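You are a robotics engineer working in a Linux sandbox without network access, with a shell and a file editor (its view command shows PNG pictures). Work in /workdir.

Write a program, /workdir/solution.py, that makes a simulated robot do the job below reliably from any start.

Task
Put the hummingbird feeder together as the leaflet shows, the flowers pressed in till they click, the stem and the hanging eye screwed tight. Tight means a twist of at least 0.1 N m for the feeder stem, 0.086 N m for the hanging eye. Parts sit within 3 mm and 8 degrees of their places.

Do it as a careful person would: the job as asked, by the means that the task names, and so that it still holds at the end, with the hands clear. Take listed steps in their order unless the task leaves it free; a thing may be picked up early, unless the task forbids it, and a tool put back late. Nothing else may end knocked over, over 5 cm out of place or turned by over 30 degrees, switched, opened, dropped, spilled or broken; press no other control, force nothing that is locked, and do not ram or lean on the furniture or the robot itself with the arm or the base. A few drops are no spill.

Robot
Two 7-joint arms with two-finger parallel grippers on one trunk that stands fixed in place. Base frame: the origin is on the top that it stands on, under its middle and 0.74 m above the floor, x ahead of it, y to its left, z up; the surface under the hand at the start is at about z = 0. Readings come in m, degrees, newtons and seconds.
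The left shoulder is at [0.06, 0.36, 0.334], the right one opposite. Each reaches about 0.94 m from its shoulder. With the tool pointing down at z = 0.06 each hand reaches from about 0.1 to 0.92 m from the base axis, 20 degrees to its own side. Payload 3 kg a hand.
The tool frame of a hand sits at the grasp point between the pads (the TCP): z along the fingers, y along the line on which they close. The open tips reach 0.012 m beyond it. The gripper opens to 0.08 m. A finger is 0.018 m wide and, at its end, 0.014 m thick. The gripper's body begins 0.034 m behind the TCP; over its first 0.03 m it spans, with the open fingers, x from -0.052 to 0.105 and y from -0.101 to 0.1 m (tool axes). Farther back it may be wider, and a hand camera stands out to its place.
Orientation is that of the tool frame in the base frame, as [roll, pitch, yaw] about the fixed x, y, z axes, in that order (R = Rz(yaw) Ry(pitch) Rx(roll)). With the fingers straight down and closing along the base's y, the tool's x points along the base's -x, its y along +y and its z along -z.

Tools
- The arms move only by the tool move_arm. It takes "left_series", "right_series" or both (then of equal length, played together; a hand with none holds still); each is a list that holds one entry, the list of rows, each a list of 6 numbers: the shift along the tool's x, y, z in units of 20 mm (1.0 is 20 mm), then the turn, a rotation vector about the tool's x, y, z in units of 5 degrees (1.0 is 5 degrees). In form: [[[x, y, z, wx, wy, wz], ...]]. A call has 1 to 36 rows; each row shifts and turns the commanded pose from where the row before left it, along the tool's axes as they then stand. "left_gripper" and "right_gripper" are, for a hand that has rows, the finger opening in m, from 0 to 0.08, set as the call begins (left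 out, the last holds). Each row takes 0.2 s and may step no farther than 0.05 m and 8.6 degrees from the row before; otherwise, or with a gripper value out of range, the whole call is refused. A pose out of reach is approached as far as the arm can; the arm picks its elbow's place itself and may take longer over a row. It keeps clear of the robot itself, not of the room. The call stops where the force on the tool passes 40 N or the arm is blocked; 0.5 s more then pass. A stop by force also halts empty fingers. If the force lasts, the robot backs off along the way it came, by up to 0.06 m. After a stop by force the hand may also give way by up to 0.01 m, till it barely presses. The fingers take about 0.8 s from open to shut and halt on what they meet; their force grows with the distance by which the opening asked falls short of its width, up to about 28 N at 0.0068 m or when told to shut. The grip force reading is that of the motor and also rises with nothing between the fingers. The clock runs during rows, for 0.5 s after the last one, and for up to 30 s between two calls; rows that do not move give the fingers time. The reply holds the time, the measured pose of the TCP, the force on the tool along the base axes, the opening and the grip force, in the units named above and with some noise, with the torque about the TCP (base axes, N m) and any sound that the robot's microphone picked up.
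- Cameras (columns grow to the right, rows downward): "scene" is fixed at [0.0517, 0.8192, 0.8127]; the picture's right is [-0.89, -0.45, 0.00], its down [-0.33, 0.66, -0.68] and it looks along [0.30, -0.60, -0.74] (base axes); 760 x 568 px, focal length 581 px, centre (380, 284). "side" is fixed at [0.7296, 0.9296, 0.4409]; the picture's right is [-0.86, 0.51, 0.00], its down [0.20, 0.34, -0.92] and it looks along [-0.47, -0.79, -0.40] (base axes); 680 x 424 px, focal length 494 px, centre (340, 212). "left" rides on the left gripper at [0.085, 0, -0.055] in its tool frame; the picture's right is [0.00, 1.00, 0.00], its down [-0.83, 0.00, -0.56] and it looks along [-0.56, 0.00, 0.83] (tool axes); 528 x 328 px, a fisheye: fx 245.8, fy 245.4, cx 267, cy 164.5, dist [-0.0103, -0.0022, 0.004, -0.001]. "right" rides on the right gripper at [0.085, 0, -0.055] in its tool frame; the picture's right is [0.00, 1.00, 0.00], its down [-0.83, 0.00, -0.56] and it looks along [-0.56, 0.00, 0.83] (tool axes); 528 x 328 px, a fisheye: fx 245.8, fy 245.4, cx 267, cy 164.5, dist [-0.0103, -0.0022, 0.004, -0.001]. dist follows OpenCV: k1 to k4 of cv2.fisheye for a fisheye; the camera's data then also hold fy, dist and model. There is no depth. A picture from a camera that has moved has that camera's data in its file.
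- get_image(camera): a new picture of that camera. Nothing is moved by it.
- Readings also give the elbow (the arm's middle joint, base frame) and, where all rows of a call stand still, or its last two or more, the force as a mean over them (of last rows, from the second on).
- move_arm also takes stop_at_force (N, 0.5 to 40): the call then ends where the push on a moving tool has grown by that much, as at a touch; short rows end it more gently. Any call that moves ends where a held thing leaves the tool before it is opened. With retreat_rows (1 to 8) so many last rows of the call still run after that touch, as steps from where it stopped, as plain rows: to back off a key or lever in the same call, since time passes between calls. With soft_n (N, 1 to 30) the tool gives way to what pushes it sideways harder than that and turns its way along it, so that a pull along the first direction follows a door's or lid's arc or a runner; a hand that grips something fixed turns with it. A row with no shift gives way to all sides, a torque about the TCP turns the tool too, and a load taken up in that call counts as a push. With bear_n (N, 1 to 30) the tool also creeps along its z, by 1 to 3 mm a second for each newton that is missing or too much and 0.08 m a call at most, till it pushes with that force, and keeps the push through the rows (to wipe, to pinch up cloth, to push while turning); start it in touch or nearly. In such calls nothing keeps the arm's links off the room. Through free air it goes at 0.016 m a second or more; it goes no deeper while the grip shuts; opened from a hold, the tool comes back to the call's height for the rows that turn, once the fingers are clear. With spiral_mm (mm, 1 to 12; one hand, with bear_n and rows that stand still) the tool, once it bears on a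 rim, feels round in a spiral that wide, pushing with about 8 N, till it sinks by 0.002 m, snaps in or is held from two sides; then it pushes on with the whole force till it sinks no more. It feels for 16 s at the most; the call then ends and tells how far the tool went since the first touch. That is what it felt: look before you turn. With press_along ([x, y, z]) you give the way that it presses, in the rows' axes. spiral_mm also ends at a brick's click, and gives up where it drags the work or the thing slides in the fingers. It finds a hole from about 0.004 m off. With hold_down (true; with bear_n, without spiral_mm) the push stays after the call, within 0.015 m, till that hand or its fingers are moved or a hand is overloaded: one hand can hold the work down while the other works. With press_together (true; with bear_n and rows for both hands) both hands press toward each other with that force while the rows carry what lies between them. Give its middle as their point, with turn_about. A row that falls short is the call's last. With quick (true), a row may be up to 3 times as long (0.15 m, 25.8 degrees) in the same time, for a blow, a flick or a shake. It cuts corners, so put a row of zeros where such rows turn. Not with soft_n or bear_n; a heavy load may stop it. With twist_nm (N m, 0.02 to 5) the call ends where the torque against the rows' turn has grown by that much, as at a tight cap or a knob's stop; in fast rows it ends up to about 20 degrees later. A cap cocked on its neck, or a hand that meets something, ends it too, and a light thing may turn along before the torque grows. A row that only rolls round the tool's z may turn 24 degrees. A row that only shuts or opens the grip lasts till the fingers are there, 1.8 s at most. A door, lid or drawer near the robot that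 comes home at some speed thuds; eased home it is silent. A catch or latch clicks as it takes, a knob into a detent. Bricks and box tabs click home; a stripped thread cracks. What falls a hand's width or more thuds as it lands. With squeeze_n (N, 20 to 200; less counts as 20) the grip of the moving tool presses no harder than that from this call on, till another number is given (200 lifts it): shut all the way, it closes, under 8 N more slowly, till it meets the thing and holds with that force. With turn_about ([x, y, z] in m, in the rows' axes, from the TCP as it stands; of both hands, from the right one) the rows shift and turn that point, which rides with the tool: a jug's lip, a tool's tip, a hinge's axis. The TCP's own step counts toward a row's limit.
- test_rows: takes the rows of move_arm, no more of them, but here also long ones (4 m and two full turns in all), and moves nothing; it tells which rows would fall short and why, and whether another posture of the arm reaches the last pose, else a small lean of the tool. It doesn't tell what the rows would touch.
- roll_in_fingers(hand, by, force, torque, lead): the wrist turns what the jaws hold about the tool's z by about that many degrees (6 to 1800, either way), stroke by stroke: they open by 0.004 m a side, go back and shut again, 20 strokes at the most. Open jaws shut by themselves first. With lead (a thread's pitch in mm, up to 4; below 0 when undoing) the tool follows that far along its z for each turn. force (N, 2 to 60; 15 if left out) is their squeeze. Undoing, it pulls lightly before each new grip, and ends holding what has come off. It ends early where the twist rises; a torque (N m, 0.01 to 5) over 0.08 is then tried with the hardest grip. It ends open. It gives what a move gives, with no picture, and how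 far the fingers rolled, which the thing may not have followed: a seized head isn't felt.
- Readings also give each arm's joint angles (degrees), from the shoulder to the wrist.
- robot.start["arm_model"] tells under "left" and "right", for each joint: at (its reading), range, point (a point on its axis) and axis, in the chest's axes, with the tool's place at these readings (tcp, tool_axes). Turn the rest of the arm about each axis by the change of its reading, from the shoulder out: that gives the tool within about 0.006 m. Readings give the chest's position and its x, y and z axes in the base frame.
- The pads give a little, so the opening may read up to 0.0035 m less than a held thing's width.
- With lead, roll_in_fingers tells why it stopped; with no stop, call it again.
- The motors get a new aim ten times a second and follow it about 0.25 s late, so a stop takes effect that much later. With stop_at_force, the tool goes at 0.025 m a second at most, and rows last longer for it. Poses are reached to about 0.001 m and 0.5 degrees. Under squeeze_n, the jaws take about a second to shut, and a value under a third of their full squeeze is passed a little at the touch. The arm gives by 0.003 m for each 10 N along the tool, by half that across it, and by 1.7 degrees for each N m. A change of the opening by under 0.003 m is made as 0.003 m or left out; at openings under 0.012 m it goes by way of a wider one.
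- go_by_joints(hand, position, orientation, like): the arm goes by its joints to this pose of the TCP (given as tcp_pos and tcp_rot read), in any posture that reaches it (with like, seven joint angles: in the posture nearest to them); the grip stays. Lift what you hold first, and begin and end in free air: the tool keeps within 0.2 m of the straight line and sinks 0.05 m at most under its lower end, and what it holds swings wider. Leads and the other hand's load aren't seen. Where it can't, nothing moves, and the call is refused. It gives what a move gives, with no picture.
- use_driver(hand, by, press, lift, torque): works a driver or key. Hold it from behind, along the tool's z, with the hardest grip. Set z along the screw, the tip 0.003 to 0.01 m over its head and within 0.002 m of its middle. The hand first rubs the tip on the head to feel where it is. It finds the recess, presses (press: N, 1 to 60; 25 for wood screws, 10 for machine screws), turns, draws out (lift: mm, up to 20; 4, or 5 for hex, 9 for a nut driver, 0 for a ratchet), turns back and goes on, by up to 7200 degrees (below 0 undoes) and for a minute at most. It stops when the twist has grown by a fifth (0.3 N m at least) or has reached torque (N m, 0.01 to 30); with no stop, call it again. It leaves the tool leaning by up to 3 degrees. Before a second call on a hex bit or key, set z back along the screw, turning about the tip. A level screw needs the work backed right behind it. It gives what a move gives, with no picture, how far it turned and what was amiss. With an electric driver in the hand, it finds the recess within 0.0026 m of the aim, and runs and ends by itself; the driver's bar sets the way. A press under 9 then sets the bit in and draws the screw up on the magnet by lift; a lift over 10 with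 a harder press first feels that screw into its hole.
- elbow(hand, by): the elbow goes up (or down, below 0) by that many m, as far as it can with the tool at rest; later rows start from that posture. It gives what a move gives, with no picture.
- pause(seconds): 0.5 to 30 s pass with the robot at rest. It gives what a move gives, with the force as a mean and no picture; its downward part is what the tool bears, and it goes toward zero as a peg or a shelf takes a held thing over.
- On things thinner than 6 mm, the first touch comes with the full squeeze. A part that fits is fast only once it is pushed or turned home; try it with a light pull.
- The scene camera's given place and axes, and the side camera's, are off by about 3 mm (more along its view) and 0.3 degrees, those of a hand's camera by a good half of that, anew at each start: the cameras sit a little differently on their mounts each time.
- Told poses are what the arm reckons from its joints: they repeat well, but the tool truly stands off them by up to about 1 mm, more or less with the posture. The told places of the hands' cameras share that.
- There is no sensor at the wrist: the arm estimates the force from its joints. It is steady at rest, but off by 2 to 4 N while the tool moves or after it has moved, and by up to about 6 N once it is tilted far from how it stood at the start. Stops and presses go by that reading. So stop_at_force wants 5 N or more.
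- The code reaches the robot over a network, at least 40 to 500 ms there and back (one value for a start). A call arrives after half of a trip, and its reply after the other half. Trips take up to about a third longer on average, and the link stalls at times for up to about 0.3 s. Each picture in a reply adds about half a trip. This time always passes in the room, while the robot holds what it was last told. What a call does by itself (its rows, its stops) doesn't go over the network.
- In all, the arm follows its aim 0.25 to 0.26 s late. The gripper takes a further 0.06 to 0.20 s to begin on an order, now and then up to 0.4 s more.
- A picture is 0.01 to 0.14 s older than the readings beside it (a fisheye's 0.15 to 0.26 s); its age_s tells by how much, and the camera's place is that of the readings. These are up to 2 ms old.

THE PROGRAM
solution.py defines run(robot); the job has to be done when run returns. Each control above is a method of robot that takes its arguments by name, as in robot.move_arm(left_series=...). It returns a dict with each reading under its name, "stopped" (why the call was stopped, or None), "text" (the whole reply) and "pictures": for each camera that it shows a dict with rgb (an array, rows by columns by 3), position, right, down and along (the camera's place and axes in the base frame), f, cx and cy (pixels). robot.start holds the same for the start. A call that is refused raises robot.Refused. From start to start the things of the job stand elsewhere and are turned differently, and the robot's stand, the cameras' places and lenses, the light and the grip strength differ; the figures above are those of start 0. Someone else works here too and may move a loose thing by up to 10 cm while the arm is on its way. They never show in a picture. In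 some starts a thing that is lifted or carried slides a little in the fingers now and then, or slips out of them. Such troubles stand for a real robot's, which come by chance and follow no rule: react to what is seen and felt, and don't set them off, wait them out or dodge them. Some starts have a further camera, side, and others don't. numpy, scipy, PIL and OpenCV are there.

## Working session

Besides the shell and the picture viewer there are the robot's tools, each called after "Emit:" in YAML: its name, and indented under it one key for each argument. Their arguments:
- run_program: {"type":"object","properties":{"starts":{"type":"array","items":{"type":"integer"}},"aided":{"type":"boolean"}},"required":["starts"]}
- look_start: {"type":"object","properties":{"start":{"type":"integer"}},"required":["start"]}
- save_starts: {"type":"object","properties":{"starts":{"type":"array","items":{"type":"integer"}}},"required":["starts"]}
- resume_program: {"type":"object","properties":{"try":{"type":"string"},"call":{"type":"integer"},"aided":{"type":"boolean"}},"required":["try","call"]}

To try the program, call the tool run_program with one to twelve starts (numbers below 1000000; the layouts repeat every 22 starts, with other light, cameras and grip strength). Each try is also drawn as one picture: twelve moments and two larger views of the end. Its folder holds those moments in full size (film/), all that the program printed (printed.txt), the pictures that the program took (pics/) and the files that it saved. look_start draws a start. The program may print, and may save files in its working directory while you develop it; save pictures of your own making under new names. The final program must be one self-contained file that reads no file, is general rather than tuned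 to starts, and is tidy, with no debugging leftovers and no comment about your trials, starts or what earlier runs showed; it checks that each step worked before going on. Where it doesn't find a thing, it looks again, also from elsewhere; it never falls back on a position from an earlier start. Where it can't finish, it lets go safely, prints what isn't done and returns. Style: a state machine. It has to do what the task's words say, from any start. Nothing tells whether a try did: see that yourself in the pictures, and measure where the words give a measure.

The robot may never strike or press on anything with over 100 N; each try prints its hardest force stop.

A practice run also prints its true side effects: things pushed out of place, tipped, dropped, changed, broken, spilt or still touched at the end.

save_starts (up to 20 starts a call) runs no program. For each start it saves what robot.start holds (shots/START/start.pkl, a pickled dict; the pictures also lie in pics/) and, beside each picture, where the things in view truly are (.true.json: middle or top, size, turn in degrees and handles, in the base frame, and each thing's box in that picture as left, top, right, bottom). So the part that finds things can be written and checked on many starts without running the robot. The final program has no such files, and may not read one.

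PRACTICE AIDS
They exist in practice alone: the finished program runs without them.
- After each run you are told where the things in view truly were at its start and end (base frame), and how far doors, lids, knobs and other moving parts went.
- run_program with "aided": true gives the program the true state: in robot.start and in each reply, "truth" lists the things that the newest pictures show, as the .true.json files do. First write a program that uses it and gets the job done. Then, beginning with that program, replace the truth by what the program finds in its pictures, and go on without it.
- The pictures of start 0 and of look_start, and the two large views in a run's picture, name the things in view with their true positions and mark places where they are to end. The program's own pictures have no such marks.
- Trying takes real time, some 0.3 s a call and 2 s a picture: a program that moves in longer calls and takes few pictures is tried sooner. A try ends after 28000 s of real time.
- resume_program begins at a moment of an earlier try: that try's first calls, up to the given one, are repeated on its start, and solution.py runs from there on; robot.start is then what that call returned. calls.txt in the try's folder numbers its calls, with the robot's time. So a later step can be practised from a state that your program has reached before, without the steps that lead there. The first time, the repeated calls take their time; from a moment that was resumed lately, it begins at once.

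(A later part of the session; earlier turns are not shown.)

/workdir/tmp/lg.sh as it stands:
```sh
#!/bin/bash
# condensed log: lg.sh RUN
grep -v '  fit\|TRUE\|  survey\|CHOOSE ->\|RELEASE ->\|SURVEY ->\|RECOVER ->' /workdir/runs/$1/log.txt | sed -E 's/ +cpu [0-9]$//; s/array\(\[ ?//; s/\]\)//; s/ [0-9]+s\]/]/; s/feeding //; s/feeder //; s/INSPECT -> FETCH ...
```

Emit:
run_program:
  starts: [11,5,14,13,19,9]
  aided: true

```text
start 11: the program ran to its end; ended at 1964 s after 1186 calls; force stops 0; side effects: none; picture: runs/031_start11/film.png
truly, at the start (base frame, m): feeder basin middle [0.258, -0.216, 0.032], turned 2.0 degrees; feeder cover middle [0.182, 0.037, 0.011], turned -46.0 degrees; perch middle [0.462, -0.216, 0.009], turned 56.0 degrees; perch middle [0.239, -0.503, 0.026], turned -42.0 degrees; perch middle [0.559, -0.49, 0.009], turned 47.0 degrees; perch middle [0.474, -0.422, 0.009], turned -125.0 degrees; rain guard middle [0.428, 0.072, 0.024], turned -83.0 degrees; bead middle [0.418, -0.089, 0.009], turned 71.0 degrees; ant moat middle [0.395, 0.318, 0.015], turned 160.0 degrees; feeding flower middle [0.344, -0.672, 0.012], turned 102.0 degrees; feeding flower middle [0.482, -0.326, 0.012], turned -137.0 degrees; feeding flower middle [0.173, -0.543, 0.012], turned 168.0 degrees; feeding flower middle [0.21, -0.592, 0.012], turned -83.0 degrees; feeder stem middle [0.408, -0.468, 0.081], turned -90.0 degrees; hanging eye middle [0.435, 0.24, 0.012], turned 50.0 degrees; drying block middle [0.335, -0.505, 0.013], turned -90.0 degrees
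truly, at the end (base frame, m): feeder basin middle [0.255, -0.211, 0.032], turned -37.0 degrees; feeder cover middle [0.255, -0.211, 0.045], turned -37.0 degrees; perch middle [0.317, -0.128, 0.028], turned 53.0 degrees; perch middle [0.338, -0.273, 0.028], turned -37.0 degrees; perch middle [0.193, -0.294, 0.028], turned -127.0 degrees; perch middle [0.172, -0.149, 0.028], turned 143.0 degrees; rain guard middle [0.255, -0.212, 0.126], turned -141.0 degrees; bead middle [0.255, -0.212, 0.159], turned -121.0 degrees; ant moat middle [0.255, -0.211, 0.183], turned -92.0 degrees; feeding flower middle [0.213, -0.179, 0.044], turned 174.0 degrees; feeding flower middle [0.297, -0.243, 0.044], turned -147.0 degrees; feeding flower middle [0.287, -0.169, 0.044], turned -139.0 degrees; feeding flower middle [0.223, -0.253, 0.044], turned -77.0 degrees; feeder stem middle [0.255, -0.211, 0.131], turned 95.0 degrees; hanging eye middle [0.255, -0.211, 0.218], turned -6.0 degrees; drying block middle [0.335, -0.505, 0.013], turned -90.0 degrees
seated 14 t 1964 cpu 130 ['370 fetch: the feeding flower has left the fingers', '853 screw: the fingers met something at the hanging eye', '903 screw: the fingers met something at the hanging eye', '955 screw: the fingers met something at the hanging eye', '1006 screw: the fingers met something at the hanging eye'] 5

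start 5: the program ran to its end; ended at 1854 s after 1162 calls; force stops 0; side effects: none; picture: runs/031_start5/film.png
truly, at the start (base frame, m): feeder basin middle [0.354, 0.107, 0.032], turned -174.0 degrees; feeder cover middle [0.292, 0.314, 0.011], turned 91.0 degrees; perch middle [0.338, -0.113, 0.026], turned -90.0 degrees; perch middle [0.501, -0.105, 0.009], turned -59.0 degrees; perch middle [0.417, -0.056, 0.021], turned -42.0 degrees; perch middle [0.24, -0.367, 0.009], turned -29.0 degrees; rain guard middle [0.486, 0.324, 0.024], turned -95.0 degrees; bead middle [0.513, 0.18, 0.009], turned -173.0 degrees; ant moat middle [0.533, 0.511, 0.015], turned 17.0 degrees; feeding flower middle [0.199, -0.212, 0.012], turned 119.0 degrees; feeding flower middle [0.316, -0.385, 0.012], turned 34.0 degrees; feeding flower middle [0.484, -0.203, 0.012], turned -74.0 degrees; feeding flower middle [0.217, -0.045, 0.012], turned 38.0 degrees; feeder stem middle [0.408, -0.168, 0.081], turned -90.0 degrees; hanging eye middle [0.218, 0.427, 0.012], turned -153.0 degrees; leaflet middle [0.66, 0.017, 0.133], turned -87.0 degrees
truly, at the end (base frame, m): feeder basin middle [0.375, 0.102, 0.032], turned -101.0 degrees; feeder cover middle [0.375, 0.101, 0.045], turned 169.0 degrees; perch middle [0.477, 0.082, 0.028], turned -11.0 degrees; perch middle [0.355, 0.0, 0.028], turned -101.0 degrees; perch middle [0.394, 0.204, 0.028], turned 79.0 degrees; perch middle [0.273, 0.121, 0.028], turned 169.0 degrees; rain guard middle [0.374, 0.102, 0.126], turned -111.0 degrees; bead middle [0.374, 0.102, 0.159], turned -59.0 degrees; ant moat middle [0.375, 0.102, 0.183], turned 57.0 degrees; feeding flower middle [0.323, 0.112, 0.044],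 turned -100.0 degrees; feeding flower middle [0.365, 0.049, 0.044], turned 68.0 degrees; feeding flower middle [0.385, 0.153, 0.044], turned 28.0 degrees; feeding flower middle [0.427, 0.091, 0.044], turned 160.0 degrees; feeder stem middle [0.375, 0.102, 0.131], turned -25.0 degrees; hanging eye middle [0.375, 0.102, 0.218], turned -112.0 degrees
seated 14 t 1854 cpu 130 [] 0

start 14: the program ran to its end; ended at 1422 s after 1070 calls; force stops 2, the hardest at 40 N; side effects: none; picture: runs/031_start14/film.png
truly, at the start (base frame, m): feeder basin middle [0.449, -0.106, 0.032], turned -2.0 degrees; feeder cover middle [0.169, 0.123, 0.011], turned -14.0 degrees; perch middle [0.185, -0.057, 0.009], turned -11.0 degrees; perch middle [0.112, -0.176, 0.009], turned 100.0 degrees; perch middle [0.294, -0.296, 0.009], turned 20.0 degrees; perch middle [0.394, -0.601, 0.014], turned 138.0 degrees; rain guard middle [0.54, 0.192, 0.024], turned 11.0 degrees; bead middle [0.406, 0.063, 0.009], turned 27.0 degrees; ant moat middle [0.376, 0.15, 0.015], turned -111.0 degrees; feeding flower middle [0.282, -0.176, 0.012], turned 141.0 degrees; feeding flower middle [0.234, -0.573, 0.012], turned 156.0 degrees; feeding flower middle [0.581, -0.534, 0.012], turned -130.0 degrees; feeding flower middle [0.383, -0.254, 0.012], turned -37.0 degrees; feeder stem middle [0.531, -0.376, 0.081], turned -90.0 degrees; hanging eye middle [0.191, 0.32, 0.012], turned 0.0 degrees; drying block middle [0.459, -0.413, 0.013], turned -90.0 degrees
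truly, at the end (base frame, m): feeder basin middle [0.46, -0.112, 0.032], turned -10.0 degrees; feeder cover middle [0.46, -0.112, 0.045], turned -101.0 degrees; perch middle [0.477, -0.01, 0.028], turned 80.0 degrees; perch middle [0.358, -0.095, 0.028], turned 170.0 degrees; perch middle [0.562, -0.129, 0.028], turned -10.0 degrees; perch middle [0.443, -0.214, 0.028], turned -100.0 degrees; rain guard middle [0.46, -0.113, 0.126], turned -71.0 degrees; bead middle [0.46, -0.113, 0.159], turned -36.0 degrees; ant moat middle [0.461, -0.113, 0.183], turned -170.0 degrees; feeding flower middle [0.47, -0.06, 0.044], turned 148.0 degrees; feeding flower middle [0.408, -0.102, 0.044], turned -120.0 degrees; feeding flower middle [0.45, -0.164, 0.044], turned -11.0 degrees; feeding flower middle [0.512, -0.122, 0.044], turned -4.0 degrees; feeder stem middle [0.46, -0.112, 0.131], turned 115.0 degrees; hanging eye middle [0.46, -0.112, 0.218], turned 154.0 degrees; drying block middle [0.459, -0.413, 0.013], turned -90.0 degrees
seated 14 t 1422 cpu 113 ['825 fetch: the fingers met something at the hanging eye'] 1

start 13: the program ran to its end; ended at 1836 s after 1314 calls; force stops 0; side effects: none; picture: runs/031_start13/film.png
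truly, at the start (base frame, m): feeder basin middle [0.212, 0.053, 0.032], turned 75.0 degrees; feeder cover middle [0.284, 0.28, 0.011], turned 177.0 degrees; perch middle [0.449, 0.026, 0.009], turned 168.0 degrees; perch middle [0.491, -0.282, 0.014], turned 133.0 degrees; perch middle [0.315, -0.452, 0.014], turned 157.0 degrees; perch middle [0.523, -0.191, 0.009], turned -54.0 degrees; rain guard middle [0.452, 0.242, 0.024], turned 91.0 degrees; bead middle [0.343, 0.517, 0.009], turned 107.0 degrees; ant moat middle [0.63, 0.365, 0.015], turned 176.0 degrees; feeding flower middle [0.397, -0.077, 0.012], turned -15.0 degrees; feeding flower middle [0.196, -0.316, 0.012], turned 113.0 degrees; feeding flower middle [0.398, -0.022, 0.012], turned 155.0 degrees; feeding flower middle [0.473, -0.436, 0.012], turned -81.0 degrees; feeder stem middle [0.431, -0.241, 0.081], turned -86.0 degrees; hanging eye middle [0.566, 0.267, 0.012], turned -88.0 degrees; leaflet middle [0.677, 0.012, 0.133], turned -88.0 degrees
truly, at the end (base frame, m): feeder basin middle [0.223, 0.072, 0.032], turned 19.0 degrees; feeder cover middle [0.223, 0.072, 0.045], turned -71.0 degrees; perch middle [0.125, 0.038, 0.028], turned -161.0 degrees; perch middle [0.189, 0.17, 0.028], turned 109.0 degrees; perch middle [0.321, 0.106, 0.028], turned 19.0 degrees; perch middle [0.256, -0.026, 0.028], turned -71.0 degrees; rain guard middle [0.222, 0.071, 0.126], turned -35.0 degrees; bead middle [0.223, 0.071, 0.159], turned -66.0 degrees; ant moat middle [0.223, 0.071, 0.183], turned 71.0 degrees; feeding flower middle [0.173, 0.055, 0.044], turned -71.0 degrees; feeding flower middle [0.206, 0.123, 0.044], turned 38.0 degrees; feeding flower middle [0.24, 0.022, 0.044], turned 72.0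 degrees; feeding flower middle [0.273, 0.089, 0.044], turned -68.0 degrees; feeder stem middle [0.223, 0.072, 0.131], turned -156.0 degrees; hanging eye middle [0.223, 0.072, 0.218], turned 101.0 degrees
seated 14 t 1836 cpu 179 ['143 put_down: the perch has left the fingers', '335 inspect: the feeding flower cannot be made out', '452 inspect: the feeding flower cannot be made out', '523 align: the feeding flower and its place cannot be made out', '587 fetch: the fingers met something at the feeding flower'] 6

start 19: the program ran to its end; ended at 1421 s after 957 calls; force stops 0; side effects: none; picture: runs/031_start19/film.png
truly, at the start (base frame, m): feeder basin middle [0.347, 0.038, 0.032], turned -89.0 degrees; feeder cover middle [0.289, 0.337, 0.011], turned -75.0 degrees; perch middle [0.096, -0.198, 0.009], turned 179.0 degrees; perch middle [0.419, -0.442, 0.009], turned -64.0 degrees; perch middle [0.115, -0.078, 0.009], turned -56.0 degrees; perch middle [0.186, -0.437, 0.009], turned -159.0 degrees; rain guard middle [0.51, 0.316, 0.024], turned -100.0 degrees; bead middle [0.386, 0.208, 0.009], turned -16.0 degrees; ant moat middle [0.312, 0.484, 0.015], turned -74.0 degrees; feeding flower middle [0.473, -0.238, 0.012], turned -118.0 degrees; feeding flower middle [0.54, -0.064, 0.012], turned -48.0 degrees; feeding flower middle [0.456, -0.135, 0.012], turned -77.0 degrees; feeding flower middle [0.196, -0.261, 0.012], turned 25.0 degrees; feeder stem middle [0.405, -0.205, 0.081], turned -90.0 degrees; hanging eye middle [0.388, 0.483, 0.012], turned -72.0 degrees; leaflet middle [0.679, -0.044, 0.133], turned -89.0 degrees
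truly, at the end (base frame, m): feeder basin middle [0.347, 0.04, 0.032], turned -89.0 degrees; feeder cover middle [0.347, 0.04, 0.045], turned -89.0 degrees; perch middle [0.45, 0.041, 0.028], turned 1.0 degrees; perch middle [0.349, -0.064, 0.028], turned -89.0 degrees; perch middle [0.345, 0.143, 0.028], turned 91.0 degrees; perch middle [0.244, 0.038, 0.028], turned -179.0 degrees; rain guard middle [0.51, 0.316, 0.024], turned -100.0 degrees; bead middle [0.386, 0.208, 0.009], turned -16.0 degrees; ant moat middle [0.312, 0.484, 0.015], turned -74.0 degrees; feeding flower middle [0.347, -0.013, 0.044], turned -76.0 degrees; feeding flower middle [0.4, 0.041, 0.044], turned -27.0 degrees; feeding flower middle [0.294, 0.039, 0.044], turned -49.0 degrees; feeding flower middle [0.205, -0.338, 0.012], turned 22.0 degrees; feeder stem middle [0.233, -0.358, 0.037], turned -81.0 degrees; hanging eye middle [0.388, 0.483, 0.012], turned -72.0 degrees
Not done: 1 x feeding flower
Not done: 1 x feeder stem
Not done: 1 x rain guard
Not done: 1 x bead
Not done: 1 x ant moat
Not done: 1 x hanging eye
The last setback: there is no room to take the feeder stem
seated 8 t 1421 cpu 206 ['80 fetch: the perch has left the fingers', '219 fetch: the fingers missed the perch', '287 put_down: the perch has left the fingers', '571 fetch: the fingers missed the feeding flower', '656 rake: the feeder stem has left the fingers'] 10

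start 9: the program ran to its end; ended at 2323 s after 1548 calls; force stops 5, the hardest at 40 N; side effects: none; picture: runs/031_start9/film.png
truly, at the start (base frame, m): feeder basin middle [0.327, 0.212, 0.032], turned -87.0 degrees; feeder cover middle [0.24, 0.486, 0.011], turned 105.0 degrees; perch middle [0.482, 0.029, 0.009], turned -41.0 degrees; perch middle [0.121, 0.161, 0.009], turned 128.0 degrees; perch middle [0.244, 0.068, 0.009], turned 1.0 degrees; perch middle [0.531, -0.16, 0.009], turned -127.0 degrees; rain guard middle [0.462, 0.437, 0.024], turned -90.0 degrees; bead middle [0.234, 0.631, 0.009], turned -13.0 degrees; ant moat middle [0.407, 0.572, 0.015], turned -153.0 degrees; feeding flower middle [0.179, -0.243, 0.012], turned -114.0 degrees; feeding flower middle [0.517, 0.105, 0.012], turned -86.0 degrees; feeding flower middle [0.22, -0.145, 0.012], turned -77.0 degrees; feeding flower middle [0.28, -0.266, 0.012], turned 19.0 degrees; feeder stem middle [0.408, -0.068, 0.081], turned -90.0 degrees; hanging eye middle [0.477, 0.263, 0.012], turned 133.0 degrees; leaflet middle [0.656, 0.172, 0.133], turned -89.0 degrees
truly, at the end (base frame, m): feeder basin middle [0.333, 0.226, 0.032], turned -83.0 degrees; feeder cover middle [0.333, 0.226, 0.045], turned 8.0 degrees; perch middle [0.23, 0.213, 0.028], turned -173.0 degrees; perch middle [0.346, 0.123, 0.028], turned -83.0 degrees; perch middle [0.436, 0.238, 0.028], turned 7.0 degrees; perch middle [0.321, 0.329, 0.028], turned 97.0 degrees; rain guard middle [0.333, 0.226, 0.126], turned -172.0 degrees; bead middle [0.334, 0.226, 0.159], turned -90.0 degrees; ant moat middle [0.333, 0.225, 0.183], turned 147.0 degrees; feeding flower middle [0.385,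 0.233, 0.044], turned -62.0 degrees; feeding flower middle [0.34, 0.173, 0.044], turned -53.0 degrees; feeding flower middle [0.326, 0.278, 0.044], turned -93.0 degrees; feeding flower middle [0.28, 0.219, 0.044], turned -122.0 degrees; feeder stem middle [0.333, 0.226, 0.131], turned 63.0 degrees; hanging eye middle [-0.019, 0.571, 0.02], turned 180.0 degrees; short herb box middle [0.407, -0.887, 0.086], turned -90.0 degrees
Not done: 1 x hanging eye
The last setback: no hanging eye is to be seen
seated 13 t 2323 cpu 159 ['420 insert: the feeding flower does not go into its place', '942 start_thread: the thread of the hanging eye has not caught', '948 survey: the hanging eye has left the fingers', '977 choose: no hanging eye is to be seen', '1003 choose: no hanging eye is to be seen'] 25
```

```bash
cd /workdir; tmp/lg.sh 031_start19; grep TRUE runs/031_start5/log.txt | cut -c1-150
```

```text
[34] I(perch, 0.11, -0.08, 0.01, tilt 35) [43] Fleft [56] A [57] In [63] ok
[72] I(perch, 0.1 , -0.2 , 0.01, tilt 36) [80] FETCH SETBACK the perch has left the fingers  [117] I(perch, 0.2 , -0.13, 0.01, tilt 157) [126] FETCH -> HAND_OVER left [143] HAND_OVER -> ALIGN [155] A [156] In [162] ok
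[170] I(perch, 0.42, -0.44, 0.01, tilt 35) [179] Fright [194] A [195] In [201] ok
[212] I(perch, 0.19, -0.44, 0.01, tilt 36) [219] FETCH SETBACK the fingers missed the perch  [254] I(perch, 0.21, -0.46, 0.01, tilt 37) [263] FETCH -> PUT_DOWN right [271] PUT_DOWN -> INSPECT [277] I(perch, 0.2 , 0.21, 0.01, tilt 36) [286] FETCH -> PUT_DOWN right [287] PUT_DOWN SETBACK the perch has left the fingers  [322] I(perch, 0.2 , 0.1 , 0.01, tilt 36) [331] Fright [343] A [344] In [350] ok
[357] I(cover, 0.29, 0.34, 0.01, tilt 0) [366] Fright [377] A [378] In [384] ok
[393] I(flower, 0.46, -0.14, 0.01, tilt 125) [402] FETCH -> PUT_DOWN left [409] PUT_DOWN -> INSPECT [415] I(flower, 0.2 , -0.07, 0.01, tilt 125) [424] FETCH -> HAND_OVER left [441] HAND_OVER -> ALIGN [454] A [456] In [462] ok
[474] I(flower, 0.54, -0.07, 0.01, tilt 0) [486] Fright [499] A [501] In [507] ok
[517] I(flower, 0.47, -0.24, 0.01, tilt 5) [529] Fleft [542] A [549] In [555] ok
[565] I(flower, 0.2 , -0.26, 0.01, tilt 0) [571] FETCH SETBACK the fingers missed the flower  [609] I(flower, 0.2 , -0.34, 0.01, tilt 34) [609] FETCH -> MAKE_ROOM left [609] MAKE_ROOM -> CHOOSE [617] INSPECT -> CHOOSE (hanging eye, 0.39, 0.48, 0.01, tilt 92) [627] INSPECT -> CHOOSE (hanging eye, 0.21, -0.34, 0.01, tilt 118) [635] I(flower, 0.2 , -0.34, 0.01, tilt 37) [635] FETCH -> MAKE_ROOM left [635] MAKE_ROOM -> INSPECT [644] I(stem, 0.41, -0.21, 0.05, tilt 0) [655] FETCH -> RAKE left [656] RAKE SETBACK the stem has left the fingers  [690] INSPECT -> CHOOSE (hanging eye, 0.39, 0.48, 0.01, tilt 92) [699] INSPECT -> CHOOSE (hanging eye, 0.21, -0.34, 0.01, tilt 118) [706] INSPECT SETBACK the hanging eye cannot be made out  [740] INSPECT -> CHOOSE (hanging eye, 0.39, 0.48, 0.01, tilt 92) [748] INSPECT -> CHOOSE (hanging eye, 0.2 , -0.34, 0.01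, tilt 49) [755] INSPECT SETBACK the hanging eye cannot be made out  [790] INSPECT -> CHOOSE (hanging eye, 0.39, 0.48, 0.01, tilt 92) [798] I(flower, 0.2 , -0.34, 0.01, tilt 36) [798] FETCH -> MAKE_ROOM left [798] MAKE_ROOM -> INSPECT [805] I(stem, 0.26, -0.36, 0.04, tilt 93) [805] FETCH -> MAKE_ROOM left [805] MAKE_ROOM SETBACK there is no room to take the stem  [839] INSPECT -> CHOOSE (hanging eye, 0.39, 0.48, 0.01, tilt 93) [847] I(flower, 0.2 , -0.34, 0.01, tilt 34) [847] FETCH -> MAKE_ROOM left [847] MAKE_ROOM -> INSPECT [855] I(stem, 0.26, -0.36, 0.04, tilt 93) [855] FETCH -> MAKE_ROOM left [855] MAKE_ROOM SETBACK there is no room to take the stem  [889] INSPECT -> CHOOSE (hanging eye, 0.39, 0.48, 0.01, tilt 93) [897] INSPECT -> CHOOSE (hanging eye, 0.21, -0.34, 0.01, tilt 104) [905] I(flower, 0.2 , -0.34, 0.01, tilt 37) [905] FETCH -> MAKE_ROOM left [905] MAKE_ROOM -> INSPECT [911] I(stem, 0.26, -0.36, 0.04, tilt 93) [911] FETCH -> MAKE_ROOM left [911] MAKE_ROOM SETBACK there is no room to take the stem  [945] INSPECT -> CHOOSE (hanging eye, 0.39, 0.48, 0.01, tilt 91) [954] I(flower, 0.2 , -0.34, 0.01, tilt 42) [954] FETCH -> MAKE_ROOM left [954] MAKE_ROOM -> INSPECT [957] FINISH -> DONE 
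[508 829s] TRUE engage basin -174.0 off [0.97 0.59] dyaw 0.7 stem-basin 102.0 z 0.1350
[512 836s] TRUE stroke 278/278 grip 43 basin -175.0 off [ 0.97 -0.41] dyaw -0.3 stem-basin -175.0 z 0.1340
[539 878s] TRUE stroke 292/292 grip 26 basin -174.0 off [-0.07 -1.24] dyaw 0.5 stem-basin -107.0 z 0.1330
[549 896s] TRUE stroke 291/291 grip 26 basin -174.0 off [-1.28  0.56] dyaw 0.4 stem-basin -36.0 z 0.1330
[559 916s] TRUE stroke 292/292 grip 26 basin -175.0 off [1.55 1.19] dyaw -0.8 stem-basin 34.0 z 0.1320
[569 934s] TRUE stroke 292/292 grip 26 basin -175.0 off [-0.74  0.34] dyaw -0.2 stem-basin 104.0 z 0.1310
[579 945s] TRUE stroke 25/25 grip 26 basin -175.0 off [0.52 0.8 ] dyaw -0.0 stem-basin 102.0 z 0.1310
[596 970s] TRUE stroke 28/28 grip 25 basin -179.0 off [-0.32  0.32] dyaw -3.7 stem-basin 94.0 z 0.1310
[602 977s] TRUE stroke 22/22 grip 24 basin -179.0 off [0.16 1.71] dyaw 0.2 stem-basin 93.0 z 0.1310
[845 1354s] TRUE engage basin -180.0 off [-2.38 -2.17] dyaw -1.0 stem-basin 94.0 z 0.1310 eye-stem -40.0 z 0.2240
[849 1362s] TRUE stroke 278/278 grip 43 basin 177.0 off [1.62 0.83] dyaw -4.0 stem-basin 94.0 z 0.1310 eye-stem 45.0 z 0.2230
[875 1403s] TRUE stroke 289/289 grip 25 basin 177.0 off [ 0.99 -0.84] dyaw -0.2 stem-basin 94.0 z 0.1310 eye-stem 116.0 z 0.2220
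[885 1422s] TRUE stroke 284/284 grip 25 basin 176.0 off [0.68 0.62] dyaw -0.5 stem-basin 94.0 z 0.1310 eye-stem -167.0 z 0.2220
[895 1440s] TRUE stroke 285/285 grip 24 basin 176.0 off [ 1.06 -0.25] dyaw -0.1 stem-basin 94.0 z 0.1310 eye-stem -93.0 z 0.2210
[905 1459s] TRUE stroke 286/286 grip 25 basin 175.0 off [ 1.19 -0.22] dyaw -0.9 stem-basin 94.0 z 0.1310 eye-stem -18.0 z 0.2200
[915 1477s] TRUE stroke 286/286 grip 25 basin 175.0 off [ 0.83 -0.52] dyaw -0.1 stem-basin 94.0 z 0.1310 eye-stem 57.0 z 0.2190
[925 1494s] TRUE stroke 286/286 grip 25 basin 175.0 off [1.59 1.1 ] dyaw 0.1 stem-basin 93.0 z 0.1310 eye-stem 131.0 z 0.2180
[935 1509s] TRUE stroke 196/196 grip 25 basin 174.0 off [ 0.5  -0.57] dyaw -0.5 stem-basin 89.0 z 0.1310 eye-stem -60.0 z 0.2180
[954 1543s] TRUE stroke 28/28 grip 23 basin 174.0 off [-0.17  1.7 ] dyaw -0.3 stem-basin 86.0 z 0.1310 eye-stem -63.0 z 0.2180
[975 1571s] TRUE stroke 121/121 grip 24 basin 130.0 off [1.35 0.94] dyaw -44.3 stem-basin 79.0 z 0.1310 eye-stem -73.0 z 0.2180
[991 1596s] TRUE stroke 28/28 grip 24 basin 130.0 off [ 0.43 -0.01] dyaw -0.2 stem-basin 79.0 z 0.1310 eye-stem -74.0 z 0.2180
[1014 1630s] TRUE stroke 121/121 grip 24 basin 71.0 off [-1.46  1.54] dyaw 30.8 stem-basin 78.0 z 0.1310 eye-stem -74.0 z 0.2180
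[1030 1654s] TRUE stroke 28/28 grip 23 basin 68.0 off [-1.32 -0.39] dyaw -2.7 stem-basin 78.0 z 0.1310 eye-stem -75.0 z 0.2180
[1054 1690s] TRUE stroke 121/121 grip 24 basin 22.0 off [-0.2   1.05] dyaw 43.8 stem-basin 78.0 z 0.1310 eye-stem -76.0 z 0.2180
[1070 1715s] TRUE stroke 28/28 grip 25 basin 21.0 off [-0.42 -0.15] dyaw -1.2 stem-basin 78.0 z 0.1310 eye-stem -81.0 z 0.2180
[1090 1747s] TRUE stroke 121/121 grip 24 basin -32.0 off [ 3.71 -1.25] dyaw 36.8 stem-basin 77.0 z 0.1310 eye-stem -85.0 z 0.2180
[1106 1771s] TRUE stroke 28/28 grip 26 basin -32.0 off [-0.3   0.65] dyaw 0.0 stem-basin 77.0 z 0.1310 eye-stem -85.0 z 0.2180
[1126 1802s] TRUE stroke 121/121 grip 25 basin -76.0 off [3.34 0.53] dyaw -44.1 stem-basin 76.0 z 0.1310 eye-stem -86.0 z 0.2180
[1142 1825s] TRUE stroke 28/28 grip 26 basin -101.0 off [0.05 0.62] dyaw -24.8 stem-basin 77.0 z 0.1310 eye-stem -87.0 z 0.2180
[1148 1833s] TRUE stroke 22/22 grip 24 basin -101.0 off [0.54 0.65] dyaw -0.4 stem-basin 76.0 z 0.1310 eye-stem -87.0 z 0.2180
```

```bash
cd /workdir; cat tmp/mv.sh; tmp/mv.sh 031_start5 945 975 170; for s in 11 14 13 9; do echo == $s; grep TRUE runs/031_start$s/log.txt | cut -c1-150 | grep -v 'stroke 2[0-9][0-9]'; done
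```

```text
#!/bin/bash
# mv.sh RUN a b
awk -v a=$2 -v b=$3 '$1 ~ /^[0-9]+$/ && $1>=a && $1<=b' /workdir/runs/$1/moves.txt | sed -E "s/'head pan, tilt': [^]]*\],? ?//; s/'stops so far': [^,}]*,? ?//; s/ +/ /g; s/\{\}//g; s/move_arm/mv/; s/go_by_joints/gj/; s/'//g" | cut -c1-${4:-170}
946 mv right {stop_at_force: 10, right_gripper: 0.04} [367.8 98.1 241.9] F [0.3 0.2 1.4] M [ 0.04 -0.12 -0.28] gap 40.0 0.1 
947 pause {seconds: 0.5} 
949 mv right {stop_at_force: 10, right_gripper: 0.04} [368.1 97.9 211.2] F [0.6 0.5 0.6] M [-0.04 0.03 -0.22] gap 40.0 0.0 
950 mv right {squeeze_n: 28, right_gripper: 0.0} [368.1 97.8 211.2] F [ 0.6 -0.3 0.6] M [ 0.01 0.05 -0.23] gap 23.3 24.7 
951 mv right  [368.1 97.8 211.2] F [ 0. -1.1 3. ] M [-0.01 0.05 -0.23] gap 23.3 24.8 
952 mv right  [368.6 98.4 210.9] F [1.4 0.3 4.4] M [-0.05 0.05 -0.02] gap 22.9 22.8 
953 mv right  [368.7 99.2 211. ] F [-0.1 -0.9 2.7] M [-0.03 -0.13 -0.26] gap 22.9 22.9 
955 pause {seconds: 0.5} 
957 mv right {right_gripper: 0.04} [368.7 99.3 211. ] F [0.2 0.7 1.3] M [-0.04 -0.13 -0.18] gap 40.0 0.0 
958 mv right  [368.1 98.5 255.2] F [0.7 0.6 0. ] M [ 0.03 0.22 -0.29] gap 40.0 0.2 
959 mv right {right_gripper: 0.08} [367.9 99. 275.8] F [-0.1 -0.5 1.3] M [ 0.15 -0.04 -0.29] gap 79.9 0.1 
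960 gj right  [368.8 98.7 281.7] F [-0.2 0.7 0.4] M [ 0.01 -0.03 -0.25] gap 79.9 0.1 
961 pause {seconds: 0.5} 
963 mv right {stop_at_force: 10, right_gripper: 0.04} [368.6 98.2 241.3] F [-0.6 0.6 1.3] M [-0.1 -0.06 -0.42] gap 40.0 0.0 
964 pause {seconds: 0.5} 
966 mv right {stop_at_force: 10, right_gripper: 0.04} [368.5 97.7 211. ] F [1.2 0.7 0.9] M [-0.03 0.04 -0.31] gap 40.0 0.2 
967 mv right  [368.5 97.6 211. ] F [-0.6 2.2 1.4] M [-0.27 -0.25 -0.41] gap 40.0 0.0 
968 pause {seconds: 0.5} 
970 mv right {stop_at_force: 10, right_gripper: 0.04} [368.7 98.7 212.2] F [-1. 1.2 0.3] M [-0.14 -0.28 -0.42] gap 40.0 0.1 
971 mv right {squeeze_n: 28, right_gripper: 0.0} [368.7 98.6 212.1] F [-0.8 1.1 0.6] M [-0.11 -0.26 -0.41] gap 22.6 24.9 
972 mv right  [368.8 98.6 212. ] F [-2.5 -2. 9.1] M [-0.13 -0.18 -0.4 ] gap 22.6 25.2 
973 mv right  [369. 99. 209.4] F [ 0.3 -0.7 5. ] M [ 0.13 -0.12 -0.05] gap 23.3 23.9 
974 mv right  [369. 99.5 209.5] F [ 0.4 1.2 -0.3] M [ 0.06 -0.1 -0.18] gap 23.3 24.2 
== 11
[539 924s] TRUE engage basin 2.0 off [0.26 0.32] dyaw 0.3 stem-basin 152.0 z 0.1350
[543 930s] TRUE stroke 192/192 grip 36 basin 1.0 off [ 0.26 -1.68] dyaw -0.7 stem-basin -39.0 z 0.1350
[610 1045s] TRUE stroke 130/130 grip 36 basin -2.0 off [ 0.1  -0.74] dyaw -0.4 stem-basin 148.0 z 0.1310
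[629 1076s] TRUE stroke 28/28 grip 25 basin -19.0 off [ 0.1  -0.27] dyaw -17.5 stem-basin 146.0 z 0.1310
[635 1083s] TRUE stroke 22/22 grip 25 basin -19.0 off [ 1.08 -0.02] dyaw -0.4 stem-basin 144.0 z 0.1310
[815 1383s] TRUE engage basin 1.0 off [-0.45 -2.47] dyaw -1.2 stem-basin 144.0 z 0.1310 eye-stem -57.0 z 0.2260
[819 1389s] TRUE stroke 178/178 grip 36 basin 0.0 off [-1.45  0.53] dyaw -2.2 stem-basin 144.0 z 0.1310 eye-stem 126.0 z 0.2230
[848 1438s] TRUE stroke 129/183 grip 25 basin 0.0 off [-0.15 -0.97] dyaw 0.1 stem-basin 144.0 z 0.1310 eye-stem -2.0 z 0.2230
[898 1517s] TRUE stroke 128/188 grip 25 basin 0.0 off [ 0.52 -0.01] dyaw 0.0 stem-basin 144.0 z 0.1310 eye-stem -131.0 z 0.2220
[950 1600s] TRUE stroke 129/188 grip 25 basin -1.0 off [-0.32  0.18] dyaw -0.9 stem-basin 144.0 z 0.1310 eye-stem 102.0 z 0.2220
[1001 1680s] TRUE stroke 127/184 grip 24 basin -1.0 off [-0.68  0.09] dyaw -0.2 stem-basin 144.0 z 0.1310 eye-stem -24.0 z 0.2220
[1102 1851s] TRUE stroke 134/134 grip 25 basin -7.0 off [-0.12 -0.71] dyaw 0.3 stem-basin 134.0 z 0.1310 eye-stem -94.0 z 0.2180
[1119 1877s] TRUE stroke 28/28 grip 26 basin -7.0 off [-0.91 -0.56] dyaw 0.5 stem-basin 133.0 z 0.1310 eye-stem -95.0 z 0.2180
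[1140 1904s] TRUE stroke 121/121 grip 25 basin -77.0 off [-0.59 -0.6 ] dyaw 20.4 stem-basin 133.0 z 0.1310 eye-stem -100.0 z 0.2180
[1157 1933s] TRUE stroke 28/28 grip 23 basin -81.0 off [ 0.01 -0.07] dyaw -4.5 stem-basin 132.0 z 0.1310 eye-stem -100.0 z 0.2180
[1163 1940s] TRUE stroke 22/22 grip 24 basin -82.0 off [-0.03 -1.1 ] dyaw -1.1 stem-basin 132.0 z 0.1310 eye-stem -101.0 z 0.2180
== 14
[566 759s] TRUE engage basin -1.0 off [ 0.18 -0.51] dyaw 1.3 stem-basin 146.0 z 0.1350
[638 860s] TRUE stroke 41/41 grip 26 basin -2.0 off [-0.14 -0.65] dyaw -0.4 stem-basin 146.0 z 0.1310
[656 885s] TRUE stroke 28/28 grip 26 basin -11.0 off [-0.68  0.27] dyaw -9.4 stem-basin 139.0 z 0.1310
[662 890s] TRUE stroke 22/22 grip 25 basin -11.0 off [0.29 0.67] dyaw -0.7 stem-basin 138.0 z 0.1310
[906 1202s] TRUE engage basin -2.0 off [ 0.34 -0.33] dyaw 0.1 stem-basin 138.0 z 0.1310 eye-stem 70.0 z 0.2240
[995 1332s] TRUE stroke 177/177 grip 25 basin -2.0 off [ 0.4  -0.87] dyaw -0.1 stem-basin 132.0 z 0.1310 eye-stem 53.0 z 0.2180
[1011 1352s] TRUE stroke 28/28 grip 23 basin -2.0 off [0.39 0.13] dyaw 0.3 stem-basin 130.0 z 0.1310 eye-stem 49.0 z 0.2180
[1032 1374s] TRUE stroke 121/121 grip 24 basin -45.0 off [ 0.32 -0.79] dyaw -42.7 stem-basin 125.0 z 0.1310 eye-stem 40.0 z 0.2180
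[1048 1394s] TRUE stroke 28/28 grip 24 basin -54.0 off [-0.28 -0.99] dyaw -9.4 stem-basin 125.0 z 0.1310 eye-stem 40.0 z 0.2180
[1054 1399s] TRUE stroke 22/22 grip 26 basin -55.0 off [-0.24 -0.87] dyaw -1.4 stem-basin 125.0 z 0.1310 eye-stem 39.0 z 0.2180
== 13
[739 1079s] TRUE engage basin 74.0 off [ 1.05 -0.65] dyaw -0.1 stem-basin -152.0 z 0.1350
[802 1172s] TRUE stroke 300/300 grip 23 basin 71.0 off [1.97 2.15] dyaw -1.2 stem-basin -152.0 z 0.1320
[812 1182s] TRUE stroke 2/2 grip 24 basin 71.0 off [1.07 1.02] dyaw -0.4 stem-basin -153.0 z 0.1310
[829 1203s] TRUE stroke 28/28 grip 23 basin 69.0 off [-1.25  0.7 ] dyaw -2.1 stem-basin -160.0 z 0.1310
[851 1227s] TRUE stroke 121/121 grip 23 basin 67.0 off [2.4  0.16] dyaw -1.9 stem-basin -160.0 z 0.1310
[867 1246s] TRUE stroke 28/28 grip 24 basin 53.0 off [0.3  0.39] dyaw -14.2 stem-basin -160.0 z 0.1310
[873 1251s] TRUE stroke 22/22 grip 23 basin 52.0 off [0.74 1.15] dyaw -0.7 stem-basin -161.0 z 0.1310
[1088 1536s] TRUE engage basin 74.0 off [2.98 0.47] dyaw -0.3 stem-basin -160.0 z 0.1310 eye-stem -70.0 z 0.2240
[1168 1658s] TRUE stroke 300/300 grip 25 basin 71.0 off [ 1.01 -1.48] dyaw 0.3 stem-basin -161.0 z 0.1310 eye-stem 30.0 z 0.2180
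[1178 1670s] TRUE stroke 125/125 grip 26 basin 71.0 off [-0.14  1.54] dyaw 0.2 stem-basin -166.0 z 0.1310 eye-stem -88.0 z 0.2180
[1194 1689s] TRUE stroke 28/28 grip 22 basin 69.0 off [-0.32  0.12] dyaw -1.7 stem-basin -168.0 z 0.1310 eye-stem -91.0 z 0.2180
[1211 1709s] TRUE stroke 121/121 grip 23 basin 48.0 off [0.35 0.29] dyaw -20.7 stem-basin -173.0 z 0.1310 eye-stem -98.0 z 0.2180
[1227 1728s] TRUE stroke 28/28 grip 20 basin 47.0 off [0.07 0.4 ] dyaw -1.1 stem-basin -172.0 z 0.1310 eye-stem -99.0 z 0.2180
[1244 1749s] TRUE stroke 121/121 grip 23 basin 28.0 off [0.04 0.45] dyaw -19.7 stem-basin -174.0 z 0.1310 eye-stem -102.0 z 0.2180
[1260 1768s] TRUE stroke 28/28 grip 21 basin 26.0 off [-0.53  1.43] dyaw -1.9 stem-basin -174.0 z 0.1310 eye-stem -102.0 z 0.2180
[1277 1790s] TRUE stroke 121/121 grip 21 basin -21.0 off [1.43 1.98] dyaw 43.0 stem-basin -174.0 z 0.1310 eye-stem -103.0 z 0.2180
[1293 1810s] TRUE stroke 28/28 grip 23 basin -26.0 off [-0.34  1.01] dyaw -5.6 stem-basin -174.0 z 0.1310 eye-stem -103.0 z 0.2180
[1299 1815s] TRUE stroke 22/22 grip 23 basin -26.0 off [0.06 1.96] dyaw -0.6 stem-basin -175.0 z 0.1310 eye-stem -103.0 z 0.2180
== 9
[636 939s] TRUE engage basin -84.0 off [1.29 1.89] dyaw -0.8 stem-basin 154.0 z 0.1350
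[708 1045s] TRUE stroke 61/61 grip 22 basin -88.0 off [0.82 0.53] dyaw 0.5 stem-basin 154.0 z 0.1310
[725 1067s] TRUE stroke 28/28 grip 23 basin -108.0 off [-0.35 -0.04] dyaw -19.6 stem-basin 148.0 z 0.1310
[731 1074s] TRUE stroke 22/22 grip 23 basin -110.0 off [0.8  1.28] dyaw -2.5 stem-basin 147.0 z 0.1310
[934 1385s] TRUE engage basin -83.0 off [0.84 2.67] dyaw -1.5 stem-basin 146.0 z 0.1310 eye-stem 177.0 z 0.2260
```

```bash
cd /workdir; tmp/mv.sh 031_start11 843 856 250; grep -E '^(848|850|853) ' runs/031_start11/texts.txt | cut -c1-700; tmp/lg.sh 031_start9 | tail -n 3 | cut -c1-1500; tmp/mv.sh 031_start9 925 950 200
```

```text
843 mv left {stop_at_force: 10, left_gripper: 0.04} [ 243.3 -219.5 217.7] F [-1.9 -0.8 2.1] M [ 0.2 -0.21 0.04] gap 40.1 0.1 
844 mv left {squeeze_n: 28, left_gripper: 0.0} [ 243.1 -219.4 217.3] F [-0.7 -1.2 3.4] M [ 0.26 -0.07 0.01] gap 23.5 24.9 
845 mv left  [ 243.1 -219.4 217.3] F [-1.6 1.8 11. ] M [ 0.32 -0.06 0.02] gap 23.5 25.1 
846 mv left  [ 243.8 -220.5 216.4] F [-1.8 -2.1 9. ] M [ 0.19 -0.06 -0.17] gap 23.5 24.8 {left hand out of reach, approached as far as the arm can: row 10 (row 10: the arm would meet the other arm; short by 0.0 m and 12.0 degrees)}
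847 mv left  [ 243.8 -220.4 216.4] F [-2. -1.9 8.9] M [ 0.17 -0.07 -0.18] gap 23.5 25.2 
849 mv left {left_gripper: 0.04} [ 243.8 -220.4 216.3] F [-1.8 -0.3 2. ] M [ 0.16 0.01 -0.17] gap 40.5 0.0 
850 mv left  [ 243.2 -215.7 213. ] F [-0.9 0.5 1.4] M [-0.07 -0.17 -0.24] gap 40.5 0.1 {left hand out of reach, approached as far as the arm can: row 8 (row 8: the arm would meet the other arm; short by 0.0 m and 16.0 degrees)}
851 pause {seconds: 0.5} 
853 mv left {stop_at_force: 10, left_gripper: 0.04} [ 243.2 -215.8 213.2] F [-0.6 1.3 1.4] M [-0.15 -0.14 -0.25] gap 40.5 0.1 {left hand out of reach, approached as far as the arm can: row 1 (row 1: the arm would meet the other arm; short by 0.005 m 
854 mv left  [ 243.2 -215.8 213.2] F [-0.5 1.2 1.6] M [-0.13 -0.14 -0.26] gap 40.5 0.1 
855 mv left {left_gripper: 0.0485} [ 243.3 -215.8 213.2] F [-0.5 1.2 1.3] M [-0.13 -0.14 -0.26] gap 48.3 0.1 
856 mv left {stop_at_force: 15} [ 243.3 -215.8 213.2] F [-0.2 1.2 1.2] M [-0.14 -0.11 -0.26] gap 48.3 0.2 {left hand out of reach, approached as far as the arm can: row 1 (row 1: the arm would meet the other arm; short by 0.023 m and 0.0 degrees)}
850 t: 1442.9
853 t: 1446.1
[792] INSPECT -> CHOOSE (ant moat, 0.41, 0.57, 0.01, tilt 0) [798] I(bead, 0.23, 0.63, 0.01, tilt 0) [807] Fleft [818] A [819] In [825] ok
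[832] I(ant moat, 0.41, 0.57, 0.01, tilt 0) [841] Fleft [853] A [854] In [860] ok
[867] I(hanging eye, 0.47, 0.26, 0.01, tilt 91) [879] FETCH -> PUT_DOWN right [886] PUT_DOWN -> INSPECT [892] I(hanging eye, 0.5 , -0.12, 0.01, tilt 92) [901] FETCH -> HAND_OVER right [918] HAND_OVER -> ALIGN [932] A [933] INSERT -> START_THREAD [942] START_THREAD SETBACK the thread of the hanging eye has not caught  [948] SURVEY SETBACK the hanging eye has left the fingers  [977] CHOOSE SETBACK no hanging eye is to be seen  [1003] CHOOSE SETBACK no hanging eye is to be seen  [1030] CHOOSE SETBACK no hanging eye is to be seen  [1057] CHOOSE SETBACK no hanging eye is to be seen  [1085] CHOOSE SETBACK no hanging eye is to be seen  [1111] CHOOSE SETBACK no hanging eye is to be seen  [1138] CHOOSE SETBACK no hanging eye is to be seen  [1165] CHOOSE SETBACK no hanging eye is to be seen  [1193] CHOOSE SETBACK no hanging eye is to be seen  [1220] CHOOSE SETBACK no hanging eye is to be seen  [1247] CHOOSE SETBACK no hanging eye is to be seen  [1274] CHOOSE SETBACK no hanging eye is to be seen  [1302] CHOOSE SETBACK no hanging eye is to be seen  [1328] CHOOSE SETBACK no hanging eye is to be seen  [1355] CHOOSE SETBACK no hanging eye is to be seen  [1382] CHOOSE SETBACK no hanging eye is to be seen  [1410] CHOOSE SETBACK no hanging eye is to be seen  [1435] CHOOSE SETBACK no hanging eye is to be seen  [1462] CHOOSE SETBACK no hanging eye is to be seen  [1489] CHOOSE SETBACK no hanging eye is to be seen  [1517] CHOOSE SETBACK no hanging eye is to be seen  [1543] CHOOSE SETBACK no hangin
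925 pause {seconds: 0.5} {the hardest at 40 N}
928 mv left  [333.2 224.6 242.4] F [ 3. 0.9 -0.1] M [-0.1 0.42 0.13] gap 5.0 23.2 {the hardest at 40 N}
929 pause {seconds: 0.5} {the hardest at 40 N}
932 mv left  [332.5 223.7 237.7] F [3. 0.7 0.3] M [-0.1 0.41 0.08] gap 5.0 22.9 {the hardest at 40 N}
933 mv left {stop_at_force: 10} [332.7 223.8 235.1] F [2.1 0.5 0.2] M [-0.09 0.36 -0.03] gap 5.0 23.2 stopped in row 1 (left hand): the force on the tool changed by as much {the hardest at 40 N, stopp
935 mv left  [333. 223.6 235.1] F [-0.5 1.7 9.6] M [-0.03 0.42 -0.05] gap 5.0 22.9 {the hardest at 40 N}
936 mv left  [331.5 223.7 234.8] F [ 1.7 3.4 10.5] M [-0.01 0.46 0.19] gap 5.0 23.1 {the hardest at 40 N}
937 mv left  [331.3 224.4 234.9] F [3.4 0.8 1.4] M [-0.15 0.38 0.17] gap 5.0 23.2 {the hardest at 40 N}
939 mv left  [331.2 223.8 243. ] F [ 2.5 -0.6 0.6] M [0.02 0.37 0.12] gap 5.0 23.4 {the hardest at 40 N}
940 pause {seconds: 0.5} {the hardest at 40 N}
943 mv right  [517.6 69.4 305.2] F [1.3 1.8 0.7] M [ 0.07 0.18 -0.19] gap 79.6 0.0 {the hardest at 40 N}
944 mv right {right_gripper: 0.08} [517.6 69.4 305.2] F [1.2 1.8 0.7] M [ 0.07 0.17 -0.17] gap 79.6 0.0 {the hardest at 40 N}
945 mv right {stop_at_force: 15} [531.3 57.8 346.7] F [1.2 3.5 1.7] M [-0.15 0.05 -0.03] gap 79.6 0.1 {the hardest at 40 N}
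946 mv right {right_gripper: 0.08} [531.4 57.9 346.7] F [1.2 3.6 1.7] M [-0.14 0.06 -0.03] gap 79.6 0.1 {the hardest at 40 N}
947 mv left  [330.8 224.5 275.1] F [ 2.3 -0.6 0.1] M [-0.05 0.34 -0.02] gap 5.0 23.4 {the hardest at 40 N}
948 gj left  [347.6 580. 370.5] F [2.7 1.1 1.3] M [-0.39 0.27 -0.04] gap 0.0 18.4 stopped (left hand): the held thing left the tool; the commanded pose {heard: thud, the hardest at 40 N, stopped (left
949 mv right  [531.4 57.8 346.8] F [1.2 3.5 1.7] M [-0.16 0.05 -0.03] gap 79.6 0.1 {the hardest at 40 N}
950 mv right {right_gripper: 0.08} [531.4 57.8 346.8] F [1.2 3.5 1.7] M [-0.16 0.06 -0.03] gap 79.6 0.0 {the hardest at 40 N}
```

```bash
cd /workdir; grep -E '^\[(9[0-4][0-9]) ' runs/031_start9/log.txt | cut -c1-230 | tail -n 32; cat tmp/s2.py; export OMP_NUM_THREADS=1; python tmp/s2.py 031_start9 918 927 931 942
```

```text
[910 1352s]   fit | EYE d[ 0.15 -4.09  0.01] r[-0.27 -0.36 -0.22] sup[0.79 0.42] n[129  44]
[910 1352s]   fit | EYE d[ 0.2  -4.5   2.49] r[11.58 -0.87 -0.11] sup[0.79 0.48] n[127  45]
[910 1352s]   fit | EYE d[ 0.24  0.89 -2.56] r[-12.28  -0.42  -0.19] sup[0.79 0.46] n[129  42]
[910 1352s]   fit | EYE d[ 0.28 -0.   -0.13] r[-0.34 -0.58 -0.16] sup[0.77 0.48] n[127  44]
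[910 1352s]   fit | EYE d[ 0.31 -0.37  2.39] r[11.56 -1.    0.01] sup[0.8  0.51] n[128  47]
[910 1352s]   fit | EYE d[ 0.22 -1.22 -0.44] r[-12.26  -0.46  -0.18] sup[0.79 0.49] n[129  46]
[910 1352s]   fit | EYE d[ 0.26 -2.11  1.99] r[-0.33 -0.62 -0.18] sup[0.77 0.48] n[127  44]
[910 1352s]   fit | EYE d[ 0.33 -2.54  4.43] r[11.45 -1.46 -0.03] sup[0.8  0.52] n[126  50]
[910 1352s]   fit | EYE d[ 0.31  2.92 -0.54] r[-12.31  -0.83  -0.1 ] sup[0.77 0.46] n[126  42]
[910 1352s]   fit | EYE d[0.4  1.98 1.87] r[-0.36 -0.68 -0.1 ] sup[0.77 0.47] n[126  44]
[910 1352s]   fit | EYE d[0.46 1.6  4.36] r[11.48 -1.17 -0.08] sup[0.81 0.49] n[128  45]
[910 1352s]   fit | EYE d[0.36 0.74 1.54] r[-12.32  -0.55  -0.21] sup[0.77 0.52] n[126  48]
[910 1352s]   fit | EYE d[ 0.34 -0.08  4.02] r[-0.35 -0.92 -0.07] sup[0.78 0.46] n[127  43]
[910 1352s]   fit | EYE d[-0.03 -0.25  6.28] r[10.24 -9.4  -3.17] sup[0.63 0.09] n[77  9]
[918 1362s]   fit | EYE d[-0.43  0.04  0.01] r[ 0.36 -1.85 -1.34] sup[0.8  0.82] n[89 95]
[918 1362s]   fit | EYE d[-0.94  0.28  0.22] r[ 0.37 -3.06 -0.25] sup[0.79 0.84] n[85 99]
[918 1362s] HAND_OVER -> ALIGN  cpu 3
[927 1378s]   fit | EYE d[-0.4  -0.26  0.15] r[-0.06  0.24 -0.06] sup[0.73 0.75] n[83 67]
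[927 1378s]   fit | EYE d[-0.22  0.12  0.18] r[-1.2   0.38  1.98] sup[0.74 0.76] n[81 68]
[927 1378s]   fit | EYE d[-0.71 -0.88  0.89] r[-0.    0.33 -0.48] sup[0.7  0.77] n[83 68] | MOAT d[ 1.09 -1.   -1.36] r[-0.2   0.03  0.93] sup[0.83 0.72] n[290 136]
[931 1382s]   fit | EYE d[-0.6  -0.61  0.36] r[-0.1   0.1   0.26] sup[0.72 0.75] n[87 66]
[931 1382s]   fit | EYE d[-0.46 -0.69  0.53] r[ 0.72 -0.59  0.97] sup[0.71 0.75] n[87 67]
[931 1382s]   fit | EYE d[-0.85 -1.22  0.97] r[ 0.08  0.25 -1.29] sup[0.69 0.76] n[81 68] | MOAT d[-0.36  0.39  0.9 ] r[-0.46  0.19  0.67] sup[0.9  0.74] n[256 139]
[932 1384s] ALIGN -> INSERT  cpu 1
[933 1385s] INSERT -> START_THREAD  cpu 0
[934 1385s] TRUE engage basin -83.0 off [0.84 2.67] dyaw -1.5 stem-basin 146.0 z 0.1310 eye-stem 177.0 z 0.2260
[938 1392s] TRUE stroke 266/266 grip 23 basin -83.0 off [0.84 2.67] dyaw -1.5 stem-basin 146.0 z 0.1310 eye-stem -89.0 z 0.2260
[942 1394s]   fit | MOAT d[ 2.06  1.95 -0.1 ] r[-0.48 -1.84 -0.03] sup[0.66 0.76] n[231 142]
[942 1394s]   fit | MOAT d[ 2.13  1.89 -7.97] r[-0.49 -1.82 -0.06] sup[0.66 0.76] n[231 142]
[942 1394s] START_THREAD SETBACK the thread of the hanging eye has not caught 
[947 1402s] RECOVER -> SURVEY  cpu 0
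[948 1407s] SURVEY SETBACK the hanging eye has left the fingers 
exec(open('tmp/lib.py').read())
# last fit at each call, first shape only, raw + overlay
name=sys.argv[1]; calls=list(map(int,sys.argv[2:])); last={}
for k,t,b in events(name):
    if t=='fit' and k in calls: last[k]=b
ims=[]
for k in calls:
    fits,views,bl=loads(last[k]); f=fits[0]
    for v in views[:2]:
        half=1.5*min(f.shape.radius,0.1)*246/np.linalg.norm(v.eye-apply(f.T,f.shape.middle))
        ims.append(overlay(v,f.shape,f.T,280,half,blockers=list(bl)+[(o.shape,o.T) for o in fits if o is not f],text=str(k)))
grid(ims,4)
```

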